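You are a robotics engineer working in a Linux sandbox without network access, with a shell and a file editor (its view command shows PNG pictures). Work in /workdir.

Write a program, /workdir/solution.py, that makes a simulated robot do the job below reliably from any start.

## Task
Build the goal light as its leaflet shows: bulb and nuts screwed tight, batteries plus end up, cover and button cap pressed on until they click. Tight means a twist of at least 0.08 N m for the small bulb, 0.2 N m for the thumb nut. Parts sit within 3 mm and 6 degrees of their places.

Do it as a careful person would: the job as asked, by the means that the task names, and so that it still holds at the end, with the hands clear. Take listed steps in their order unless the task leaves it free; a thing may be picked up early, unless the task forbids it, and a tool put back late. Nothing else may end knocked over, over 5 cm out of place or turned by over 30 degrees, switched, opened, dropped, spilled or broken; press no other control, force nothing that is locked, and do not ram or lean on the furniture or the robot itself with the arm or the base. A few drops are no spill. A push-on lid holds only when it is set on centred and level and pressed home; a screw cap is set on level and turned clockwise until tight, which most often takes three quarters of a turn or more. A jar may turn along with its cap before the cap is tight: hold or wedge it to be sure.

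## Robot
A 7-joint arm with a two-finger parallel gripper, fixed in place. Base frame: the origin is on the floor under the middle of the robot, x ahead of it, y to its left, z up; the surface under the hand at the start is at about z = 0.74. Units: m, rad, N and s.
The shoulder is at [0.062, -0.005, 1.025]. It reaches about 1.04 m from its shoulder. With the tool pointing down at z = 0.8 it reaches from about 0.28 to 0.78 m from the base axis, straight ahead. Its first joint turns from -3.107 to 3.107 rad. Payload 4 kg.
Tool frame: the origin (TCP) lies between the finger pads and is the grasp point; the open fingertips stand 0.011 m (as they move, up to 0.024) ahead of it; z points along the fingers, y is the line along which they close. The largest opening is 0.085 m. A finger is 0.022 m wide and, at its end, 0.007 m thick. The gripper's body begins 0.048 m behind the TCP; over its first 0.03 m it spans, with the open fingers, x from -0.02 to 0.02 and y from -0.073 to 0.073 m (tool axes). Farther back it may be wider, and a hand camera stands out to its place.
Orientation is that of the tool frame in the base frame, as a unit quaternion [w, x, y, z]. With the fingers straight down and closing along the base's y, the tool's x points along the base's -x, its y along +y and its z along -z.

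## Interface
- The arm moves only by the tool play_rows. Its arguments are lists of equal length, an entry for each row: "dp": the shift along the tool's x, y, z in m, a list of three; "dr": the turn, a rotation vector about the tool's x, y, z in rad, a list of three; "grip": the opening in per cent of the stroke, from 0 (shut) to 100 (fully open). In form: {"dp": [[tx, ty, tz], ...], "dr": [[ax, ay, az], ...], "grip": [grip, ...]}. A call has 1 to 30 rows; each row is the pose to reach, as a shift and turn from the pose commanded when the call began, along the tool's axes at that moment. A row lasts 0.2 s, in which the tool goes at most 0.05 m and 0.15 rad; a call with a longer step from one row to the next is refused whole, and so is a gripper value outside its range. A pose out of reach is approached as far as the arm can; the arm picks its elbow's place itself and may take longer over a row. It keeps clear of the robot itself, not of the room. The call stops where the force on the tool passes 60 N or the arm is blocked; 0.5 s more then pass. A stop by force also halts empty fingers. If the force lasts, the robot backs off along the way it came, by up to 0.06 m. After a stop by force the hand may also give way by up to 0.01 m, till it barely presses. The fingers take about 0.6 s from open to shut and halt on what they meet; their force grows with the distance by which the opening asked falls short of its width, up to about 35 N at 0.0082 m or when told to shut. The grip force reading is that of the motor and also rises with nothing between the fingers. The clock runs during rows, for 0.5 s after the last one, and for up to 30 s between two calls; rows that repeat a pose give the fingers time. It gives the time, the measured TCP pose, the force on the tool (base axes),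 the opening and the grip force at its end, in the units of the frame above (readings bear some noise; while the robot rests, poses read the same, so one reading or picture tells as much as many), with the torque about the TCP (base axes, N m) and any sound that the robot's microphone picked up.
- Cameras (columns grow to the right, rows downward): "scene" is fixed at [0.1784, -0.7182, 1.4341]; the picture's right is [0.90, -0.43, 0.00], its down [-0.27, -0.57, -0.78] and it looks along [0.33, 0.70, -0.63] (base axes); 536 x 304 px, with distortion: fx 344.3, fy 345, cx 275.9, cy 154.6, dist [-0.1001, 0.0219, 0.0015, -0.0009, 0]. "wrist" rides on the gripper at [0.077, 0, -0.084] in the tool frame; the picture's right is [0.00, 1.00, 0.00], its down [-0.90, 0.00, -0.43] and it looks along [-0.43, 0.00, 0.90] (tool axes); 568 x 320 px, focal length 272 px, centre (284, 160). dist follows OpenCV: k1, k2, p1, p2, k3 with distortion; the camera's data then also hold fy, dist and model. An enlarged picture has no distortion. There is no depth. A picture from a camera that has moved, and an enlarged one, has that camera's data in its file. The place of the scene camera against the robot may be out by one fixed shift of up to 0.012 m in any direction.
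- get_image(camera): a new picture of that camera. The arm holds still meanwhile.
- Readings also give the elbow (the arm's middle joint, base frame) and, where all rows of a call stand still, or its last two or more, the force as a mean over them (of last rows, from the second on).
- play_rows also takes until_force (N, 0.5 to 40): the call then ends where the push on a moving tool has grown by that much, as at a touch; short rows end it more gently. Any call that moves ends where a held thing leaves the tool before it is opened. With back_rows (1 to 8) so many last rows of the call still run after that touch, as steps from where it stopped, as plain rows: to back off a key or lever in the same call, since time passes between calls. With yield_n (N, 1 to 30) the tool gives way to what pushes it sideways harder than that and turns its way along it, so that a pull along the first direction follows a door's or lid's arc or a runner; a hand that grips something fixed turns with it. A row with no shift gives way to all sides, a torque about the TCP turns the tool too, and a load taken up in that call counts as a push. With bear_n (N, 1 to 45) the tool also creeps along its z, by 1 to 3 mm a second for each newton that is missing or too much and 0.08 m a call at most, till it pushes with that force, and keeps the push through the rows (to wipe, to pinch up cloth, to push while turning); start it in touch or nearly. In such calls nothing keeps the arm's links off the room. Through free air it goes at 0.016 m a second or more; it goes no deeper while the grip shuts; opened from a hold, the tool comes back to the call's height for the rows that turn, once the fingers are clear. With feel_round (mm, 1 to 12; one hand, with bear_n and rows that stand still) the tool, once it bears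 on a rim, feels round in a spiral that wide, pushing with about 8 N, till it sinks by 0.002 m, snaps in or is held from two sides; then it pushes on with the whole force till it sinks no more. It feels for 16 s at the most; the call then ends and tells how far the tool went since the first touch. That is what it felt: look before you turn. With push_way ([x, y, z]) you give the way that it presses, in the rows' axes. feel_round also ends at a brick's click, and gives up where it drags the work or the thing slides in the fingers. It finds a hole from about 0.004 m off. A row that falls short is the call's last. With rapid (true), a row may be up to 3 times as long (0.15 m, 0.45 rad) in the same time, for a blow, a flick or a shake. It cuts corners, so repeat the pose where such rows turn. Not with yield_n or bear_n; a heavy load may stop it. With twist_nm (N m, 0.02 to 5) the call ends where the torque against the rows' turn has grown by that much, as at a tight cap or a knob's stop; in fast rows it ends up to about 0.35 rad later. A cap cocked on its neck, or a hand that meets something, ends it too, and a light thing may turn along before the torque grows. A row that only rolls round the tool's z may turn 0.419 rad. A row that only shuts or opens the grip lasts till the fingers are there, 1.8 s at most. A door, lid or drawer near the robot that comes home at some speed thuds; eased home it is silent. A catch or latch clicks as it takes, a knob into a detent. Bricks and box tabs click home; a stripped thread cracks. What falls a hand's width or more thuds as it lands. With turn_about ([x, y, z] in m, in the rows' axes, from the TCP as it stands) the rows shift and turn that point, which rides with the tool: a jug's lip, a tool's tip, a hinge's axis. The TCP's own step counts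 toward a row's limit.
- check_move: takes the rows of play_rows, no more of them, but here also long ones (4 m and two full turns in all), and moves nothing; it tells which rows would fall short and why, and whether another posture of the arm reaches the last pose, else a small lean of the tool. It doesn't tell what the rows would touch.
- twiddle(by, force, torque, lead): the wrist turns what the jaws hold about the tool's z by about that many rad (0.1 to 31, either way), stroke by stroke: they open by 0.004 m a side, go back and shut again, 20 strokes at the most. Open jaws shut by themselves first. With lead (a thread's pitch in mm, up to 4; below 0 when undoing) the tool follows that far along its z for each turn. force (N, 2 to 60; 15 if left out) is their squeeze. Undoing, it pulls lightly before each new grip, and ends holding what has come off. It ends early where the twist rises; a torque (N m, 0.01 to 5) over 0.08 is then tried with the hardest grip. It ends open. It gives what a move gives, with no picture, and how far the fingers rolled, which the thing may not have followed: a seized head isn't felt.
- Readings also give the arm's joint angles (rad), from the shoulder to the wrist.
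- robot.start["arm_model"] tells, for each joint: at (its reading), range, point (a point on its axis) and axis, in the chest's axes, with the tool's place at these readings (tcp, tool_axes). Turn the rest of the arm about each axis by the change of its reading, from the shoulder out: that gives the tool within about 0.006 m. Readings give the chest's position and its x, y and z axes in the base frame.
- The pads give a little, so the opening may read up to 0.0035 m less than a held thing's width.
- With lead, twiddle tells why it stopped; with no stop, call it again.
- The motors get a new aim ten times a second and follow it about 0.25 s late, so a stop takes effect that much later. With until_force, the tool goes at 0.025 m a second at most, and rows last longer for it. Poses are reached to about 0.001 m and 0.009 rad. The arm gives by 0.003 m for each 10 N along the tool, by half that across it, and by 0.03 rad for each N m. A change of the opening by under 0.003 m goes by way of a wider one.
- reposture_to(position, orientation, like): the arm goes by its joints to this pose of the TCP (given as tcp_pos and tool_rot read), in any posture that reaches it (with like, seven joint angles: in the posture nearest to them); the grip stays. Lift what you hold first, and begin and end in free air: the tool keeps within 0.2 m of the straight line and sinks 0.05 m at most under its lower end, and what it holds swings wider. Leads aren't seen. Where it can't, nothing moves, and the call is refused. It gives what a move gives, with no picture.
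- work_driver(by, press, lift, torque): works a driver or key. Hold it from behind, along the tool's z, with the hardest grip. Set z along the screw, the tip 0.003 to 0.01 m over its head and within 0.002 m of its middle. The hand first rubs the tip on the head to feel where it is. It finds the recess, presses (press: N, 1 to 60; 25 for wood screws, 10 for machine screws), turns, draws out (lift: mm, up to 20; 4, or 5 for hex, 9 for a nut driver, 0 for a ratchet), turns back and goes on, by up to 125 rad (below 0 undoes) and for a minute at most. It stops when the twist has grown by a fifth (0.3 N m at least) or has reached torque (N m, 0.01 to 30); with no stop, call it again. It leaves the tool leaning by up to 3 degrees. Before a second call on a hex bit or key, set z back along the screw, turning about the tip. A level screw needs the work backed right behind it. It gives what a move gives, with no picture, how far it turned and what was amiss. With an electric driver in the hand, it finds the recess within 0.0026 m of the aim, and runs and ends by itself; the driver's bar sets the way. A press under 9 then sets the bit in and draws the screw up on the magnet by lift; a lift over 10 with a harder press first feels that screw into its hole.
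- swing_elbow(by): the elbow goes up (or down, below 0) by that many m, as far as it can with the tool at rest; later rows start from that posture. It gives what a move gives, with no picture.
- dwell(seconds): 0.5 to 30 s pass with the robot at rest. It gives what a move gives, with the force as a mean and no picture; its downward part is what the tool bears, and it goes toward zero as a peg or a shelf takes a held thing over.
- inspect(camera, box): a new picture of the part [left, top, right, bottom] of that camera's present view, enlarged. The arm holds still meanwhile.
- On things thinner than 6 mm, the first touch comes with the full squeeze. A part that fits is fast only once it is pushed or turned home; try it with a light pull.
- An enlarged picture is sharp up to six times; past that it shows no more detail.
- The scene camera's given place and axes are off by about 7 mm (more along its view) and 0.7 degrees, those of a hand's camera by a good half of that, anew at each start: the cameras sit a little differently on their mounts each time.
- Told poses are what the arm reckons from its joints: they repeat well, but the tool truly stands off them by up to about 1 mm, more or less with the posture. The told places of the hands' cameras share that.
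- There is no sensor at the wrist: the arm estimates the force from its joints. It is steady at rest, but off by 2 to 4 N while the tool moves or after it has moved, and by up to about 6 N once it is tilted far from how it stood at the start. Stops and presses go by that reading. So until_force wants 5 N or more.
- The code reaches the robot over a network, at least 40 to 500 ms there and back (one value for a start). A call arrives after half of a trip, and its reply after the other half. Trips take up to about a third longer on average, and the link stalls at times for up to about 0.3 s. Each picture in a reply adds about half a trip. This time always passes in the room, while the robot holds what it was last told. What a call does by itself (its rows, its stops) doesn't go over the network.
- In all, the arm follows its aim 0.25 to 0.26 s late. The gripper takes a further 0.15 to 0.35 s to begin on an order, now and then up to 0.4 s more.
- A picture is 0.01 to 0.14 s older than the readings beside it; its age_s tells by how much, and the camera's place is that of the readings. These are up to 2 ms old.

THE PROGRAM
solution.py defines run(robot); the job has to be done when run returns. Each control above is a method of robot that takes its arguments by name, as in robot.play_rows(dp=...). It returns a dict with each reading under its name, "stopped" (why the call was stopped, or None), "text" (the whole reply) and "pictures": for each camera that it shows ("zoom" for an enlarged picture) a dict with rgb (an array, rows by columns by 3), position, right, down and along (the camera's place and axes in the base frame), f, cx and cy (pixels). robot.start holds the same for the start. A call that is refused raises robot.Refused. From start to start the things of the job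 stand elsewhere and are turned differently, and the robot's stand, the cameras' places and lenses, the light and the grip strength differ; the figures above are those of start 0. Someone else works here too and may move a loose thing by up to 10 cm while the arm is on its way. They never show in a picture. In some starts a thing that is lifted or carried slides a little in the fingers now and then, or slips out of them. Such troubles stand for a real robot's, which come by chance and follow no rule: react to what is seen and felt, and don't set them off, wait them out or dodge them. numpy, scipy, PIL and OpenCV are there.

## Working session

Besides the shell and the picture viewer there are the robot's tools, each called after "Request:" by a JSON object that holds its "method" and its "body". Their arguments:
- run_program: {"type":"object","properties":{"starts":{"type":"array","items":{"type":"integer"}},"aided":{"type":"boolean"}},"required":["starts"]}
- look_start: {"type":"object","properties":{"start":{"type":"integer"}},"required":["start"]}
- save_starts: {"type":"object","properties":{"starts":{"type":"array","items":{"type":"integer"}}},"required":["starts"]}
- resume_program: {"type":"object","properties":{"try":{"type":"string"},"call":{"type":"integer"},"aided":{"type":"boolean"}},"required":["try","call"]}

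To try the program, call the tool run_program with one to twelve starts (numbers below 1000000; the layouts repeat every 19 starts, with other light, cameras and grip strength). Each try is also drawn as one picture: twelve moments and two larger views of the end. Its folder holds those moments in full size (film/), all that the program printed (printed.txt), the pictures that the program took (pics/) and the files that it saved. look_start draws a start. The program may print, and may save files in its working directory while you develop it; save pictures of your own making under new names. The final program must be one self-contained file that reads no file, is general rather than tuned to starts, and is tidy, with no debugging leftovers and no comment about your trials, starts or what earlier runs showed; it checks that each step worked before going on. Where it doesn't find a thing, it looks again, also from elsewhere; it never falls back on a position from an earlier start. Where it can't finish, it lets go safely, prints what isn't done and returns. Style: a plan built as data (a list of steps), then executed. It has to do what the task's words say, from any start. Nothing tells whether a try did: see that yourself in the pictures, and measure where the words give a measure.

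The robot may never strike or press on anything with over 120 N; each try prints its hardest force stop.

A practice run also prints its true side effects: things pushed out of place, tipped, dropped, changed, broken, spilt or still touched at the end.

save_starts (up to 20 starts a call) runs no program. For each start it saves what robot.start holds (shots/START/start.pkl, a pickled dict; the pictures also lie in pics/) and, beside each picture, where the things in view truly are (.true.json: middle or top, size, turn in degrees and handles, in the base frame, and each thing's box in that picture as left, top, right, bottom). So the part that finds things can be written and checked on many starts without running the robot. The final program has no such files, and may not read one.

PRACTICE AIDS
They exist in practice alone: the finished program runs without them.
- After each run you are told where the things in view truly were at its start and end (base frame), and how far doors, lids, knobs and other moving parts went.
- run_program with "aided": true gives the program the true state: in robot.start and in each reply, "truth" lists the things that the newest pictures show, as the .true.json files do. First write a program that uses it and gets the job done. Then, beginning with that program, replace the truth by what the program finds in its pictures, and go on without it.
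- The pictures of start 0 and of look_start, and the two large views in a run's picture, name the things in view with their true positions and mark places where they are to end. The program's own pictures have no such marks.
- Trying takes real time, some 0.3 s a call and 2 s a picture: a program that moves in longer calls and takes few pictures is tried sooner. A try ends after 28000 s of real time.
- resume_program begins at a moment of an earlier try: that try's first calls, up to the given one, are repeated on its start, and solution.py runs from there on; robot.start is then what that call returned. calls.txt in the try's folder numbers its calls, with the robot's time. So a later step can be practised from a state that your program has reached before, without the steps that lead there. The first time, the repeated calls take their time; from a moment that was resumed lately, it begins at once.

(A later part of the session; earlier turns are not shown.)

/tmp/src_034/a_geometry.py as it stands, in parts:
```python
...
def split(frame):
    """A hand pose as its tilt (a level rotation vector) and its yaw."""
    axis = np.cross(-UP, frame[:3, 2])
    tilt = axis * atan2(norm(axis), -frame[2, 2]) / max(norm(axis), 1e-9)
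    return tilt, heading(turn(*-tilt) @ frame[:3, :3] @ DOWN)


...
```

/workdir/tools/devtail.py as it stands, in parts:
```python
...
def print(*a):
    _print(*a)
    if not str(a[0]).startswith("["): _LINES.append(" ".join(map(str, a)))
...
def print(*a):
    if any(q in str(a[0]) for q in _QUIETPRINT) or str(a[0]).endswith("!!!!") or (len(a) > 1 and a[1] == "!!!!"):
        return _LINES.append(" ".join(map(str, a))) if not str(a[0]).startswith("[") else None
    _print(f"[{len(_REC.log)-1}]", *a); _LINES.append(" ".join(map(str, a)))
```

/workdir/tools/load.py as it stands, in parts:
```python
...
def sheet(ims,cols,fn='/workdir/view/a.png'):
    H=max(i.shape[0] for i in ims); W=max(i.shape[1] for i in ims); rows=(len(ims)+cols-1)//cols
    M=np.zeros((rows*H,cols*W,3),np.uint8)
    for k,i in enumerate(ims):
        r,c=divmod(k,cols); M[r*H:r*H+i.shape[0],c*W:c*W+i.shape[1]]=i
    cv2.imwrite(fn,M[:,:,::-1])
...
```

View /workdir/view/f_refl.png

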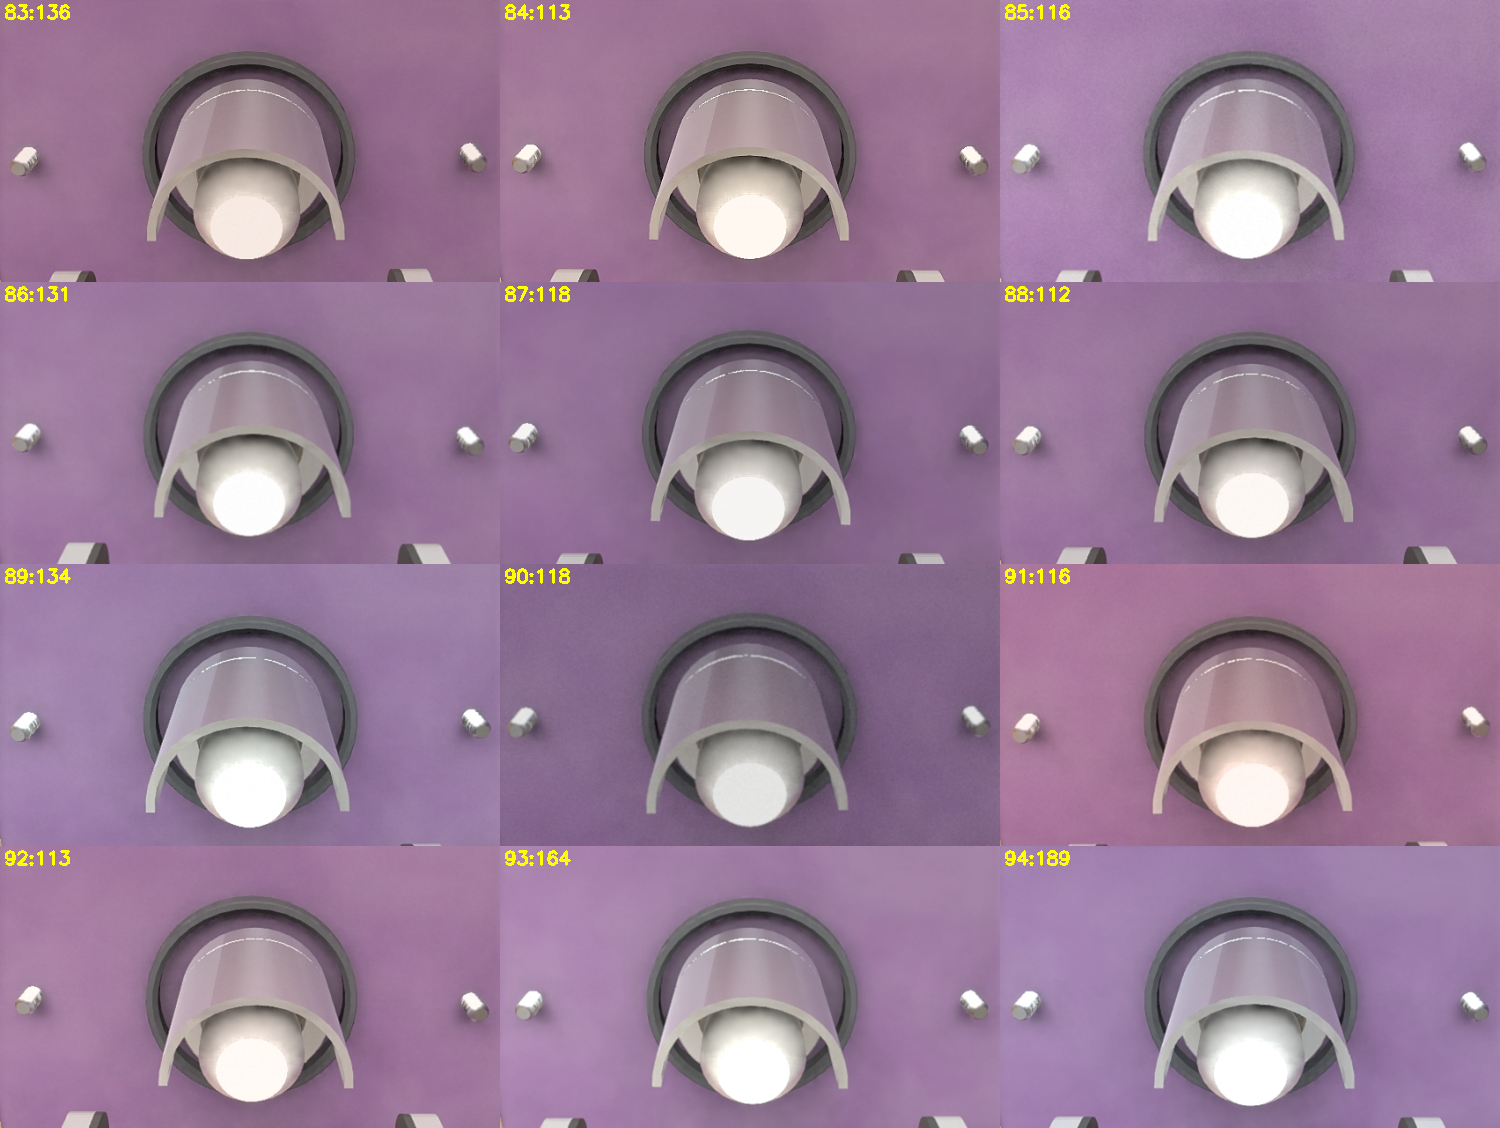

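View /workdir/view/f_bat.png

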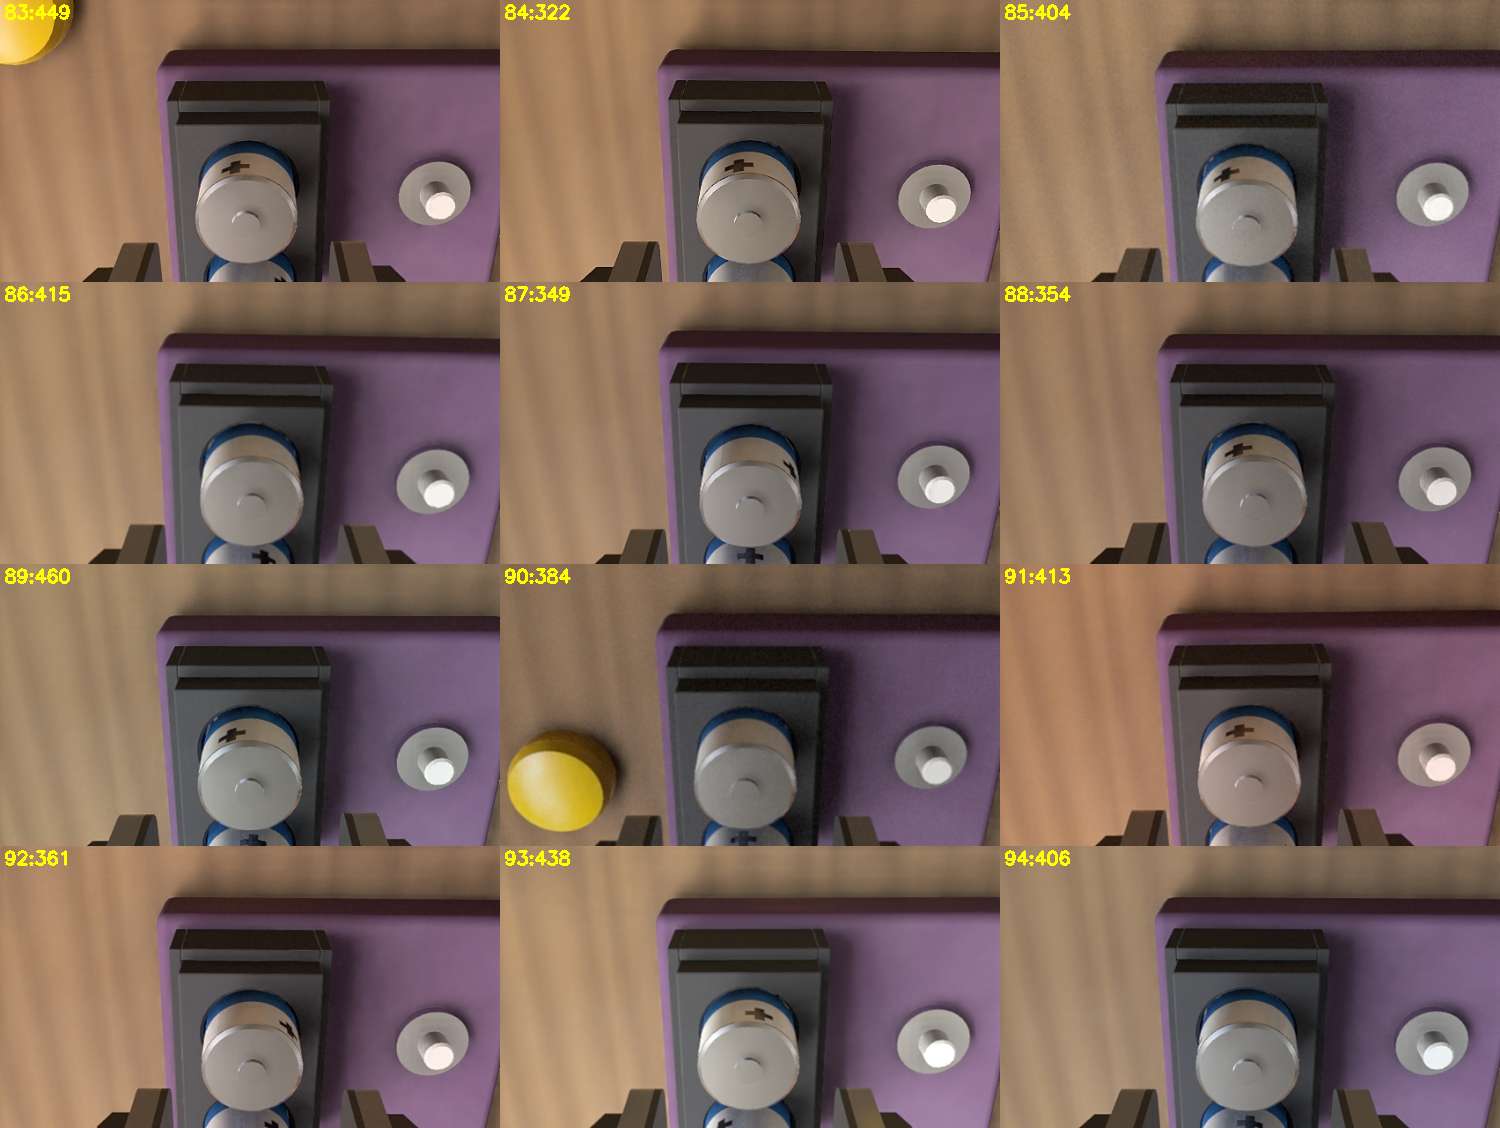

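View /workdir/view/f_nut1.png

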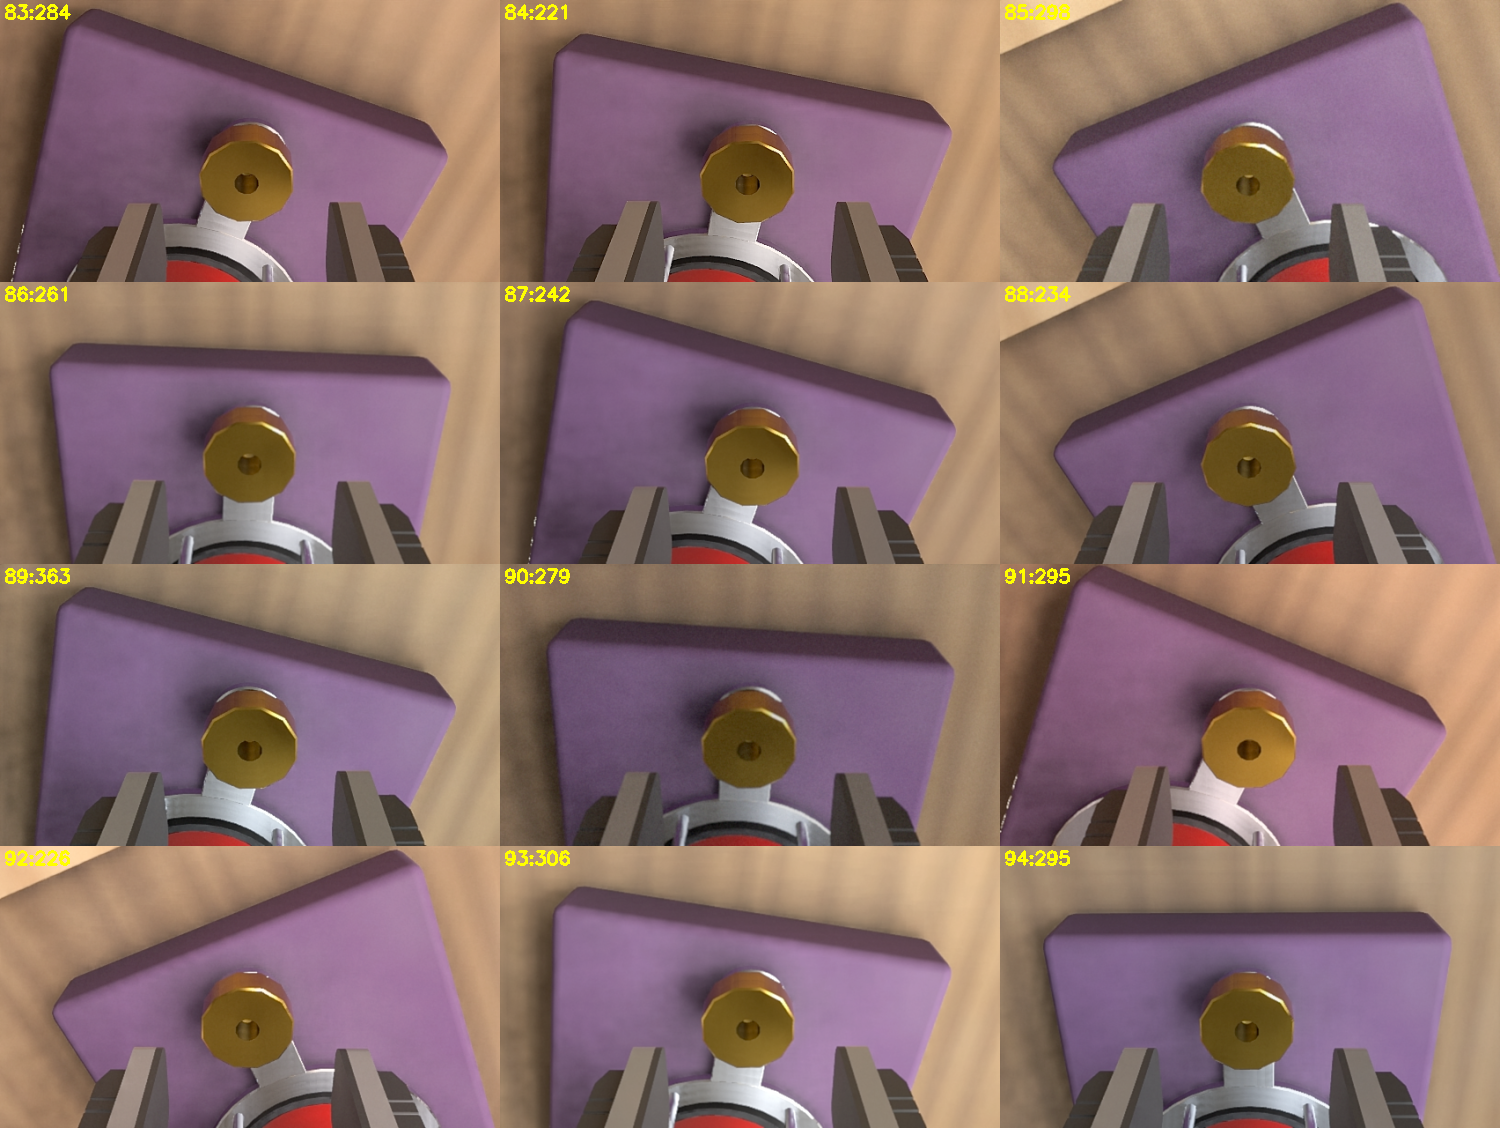

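```bash
cd /workdir && cat > dev/audit2.py <<'E'
import sys,glob,json,cv2,numpy as np
from load import sheet
def pics(s):
    out=[]
    for f in sorted(glob.glob(f'/workdir/runs/035_start{s}/pics/*.json')):
        if 'scene' in f: continue
        j=json.load(open(f)); p,r,d,a=(np.array(j[k]) for k in('position','right','down','along'))
        z=-0.4313*d+0.9022*a; x=-0.9022*d-0.4313*a
        out.append((f[:-5]+'.png',1000*p-76.9*x+84.6*z))
    return out
for s,lo,hi in ((94,85,190),(89,150,300)):
    print(s,[(f.split('/')[-1][:5],np.round(t).astype(int).tolist()) for f,t in pics(s) if lo<=int(f.split('/')[-1][:3])<=hi])
E
tools/py dev/audit2.py
```

```text
94 [('107_z', [571, 183, 862]), ('110_z', [620, 339, 908]), ('111_w', [620, 339, 908]), ('113_z', [620, 339, 827]), ('118_w', [430, 123, 1077]), ('120_w', [430, -158, 1077]), ('122_w', [498, -307, 1066]), ('125_w', [673, -137, 1060]), ('127_w', [673, 133, 1060]), ('129_w', [674, 403, 1062]), ('131_w', [499, 523, 1067]), ('133_w', [431, 402, 1077]), ('137_z', [666, 360, 918]), ('140_z', [648, 400, 923]), ('144_z', [618, 429, 917]), ('148_z', [645, 396, 907]), ('149_w', [645, 396, 907]), ('151_z', [651, 401, 828]), ('155_z', [656, 405, 765]), ('159_w', [432, 327, 795]), ('164_z', [433, 328, 908]), ('165_w', [433, 328, 908]), ('167_z', [432, 329, 828]), ('172_z', [433, 329, 771]), ('175_z', [570, 184, 862]), ('179_z', [571, 184, 824]), ('189_z', [570, 184, 870])]
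89 [('152_w', [442, 377, 819]), ('158_z', [466, 337, 953]), ('161_z', [481, 418, 955]), ('164_z', [401, 404, 953]), ('169_z', [439, 374, 904]), ('170_w', [439, 374, 904]), ('172_z', [438, 374, 860]), ('176_z', [439, 374, 792]), ('180_z', [618, 187, 890]), ('186_z', [619, 187, 835]), ('193_z', [619, 188, 905]), ('196_z', [478, 537, 929]), ('197_w', [478, 537, 929]), ('199_z', [480, 538, 893]), ('204_z', [480, 537, 866]), ('209_w', [429, 125, 1077]), ('211_w', [429, -155, 1077]), ('213_w', [497, -305, 1068]), ('216_w', [671, -134, 1061]), ('218_w', [671, 135, 1061]), ('221_w', [672, 404, 1060]), ('223_w', [496, 524, 1066]), ('225_w', [429, 404, 1076]), ('229_z', [619, 187, 930]), ('232_z', [512, 482, 1009]), ('235_z', [472, 527, 1018]), ('239_z', [419, 554, 1009]), ('243_z', [619, 187, 906]), ('247_z', [483, 538, 929]), ('248_w', [483, 538, 929]), ('250_z', [483, 538, 893]), ('259_w', [445, 66, 1076]), ('261_w', [445, -214, 1076]), ('263_w', [512, -363, 1065]), ('265_w', [687, -194, 1060]), ('267_w', [687, 76, 1060]), ('269_w', [688, 346, 1061]), ('272_w', [514, 466, 1066]), ('275_w', [446, 347, 1077]), ('279_z', [474, 422, 1008]), ('282_z', [453, 490, 1018]), ('285_z', [381, 496, 1009]), ('289_z', [445, 480, 929]), ('290_w', [445, 480, 929]), ('292_z', [445, 480, 893]), ('296_z', [445, 480, 867]), ('299_z', [620, 186, 1002])]
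```

```bash
cd /workdir && cat > dev/audit3.py <<'E'
import cv2,numpy as np
from load import sheet
ims=[]
for s,n in ((94,'110_zoom'),(94,'113_zoom'),(94,'151_zoom'),(89,'225_wrist'),(89,'250_zoom'),(89,'275_wrist')):
    im=cv2.resize(cv2.imread(f'/workdir/runs/035_start{s}/pics/{n}.png')[:,:,::-1],(500,282),interpolation=cv2.INTER_AREA)
    cv2.putText(im,f'{s}:{n}',(4,18),0,0.6,(255,255,0),2); ims.append(im)
sheet(ims,3)
E
tools/py dev/audit3.py; cmp solution.py runs/035_start94/solution.py && echo "solution.py is the version that ran"
```

```text
solution.py is the version that ran
```

View /workdir/view/a.png

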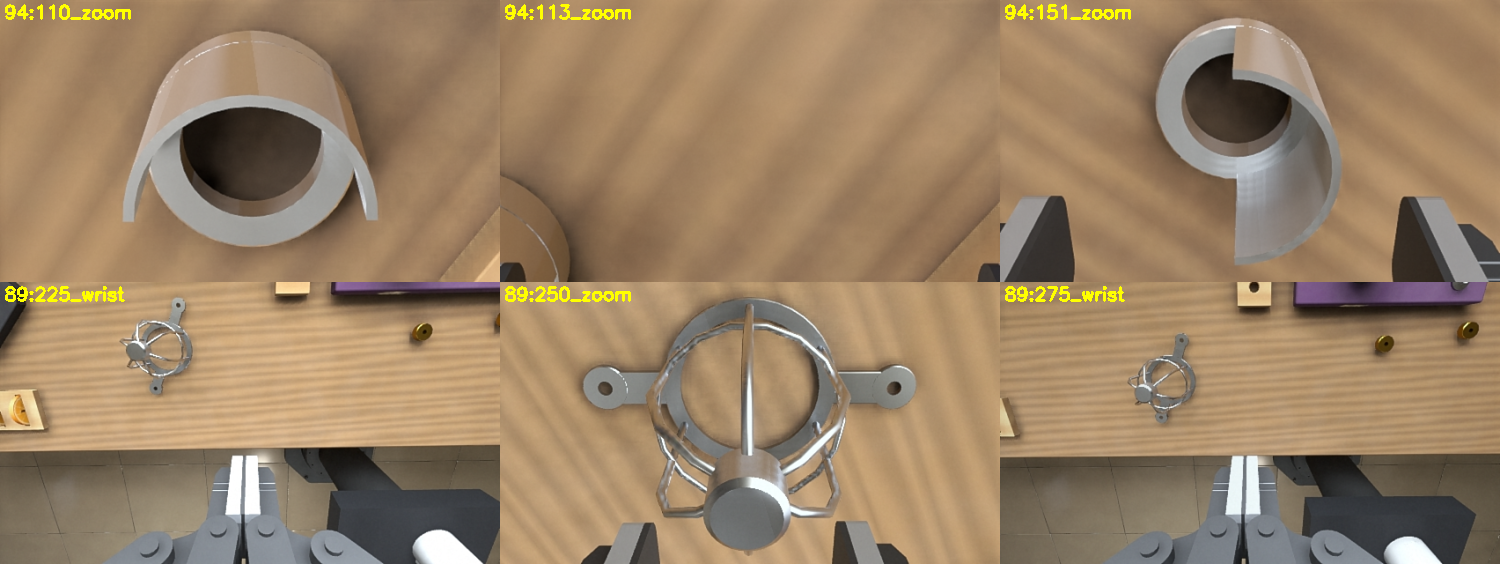

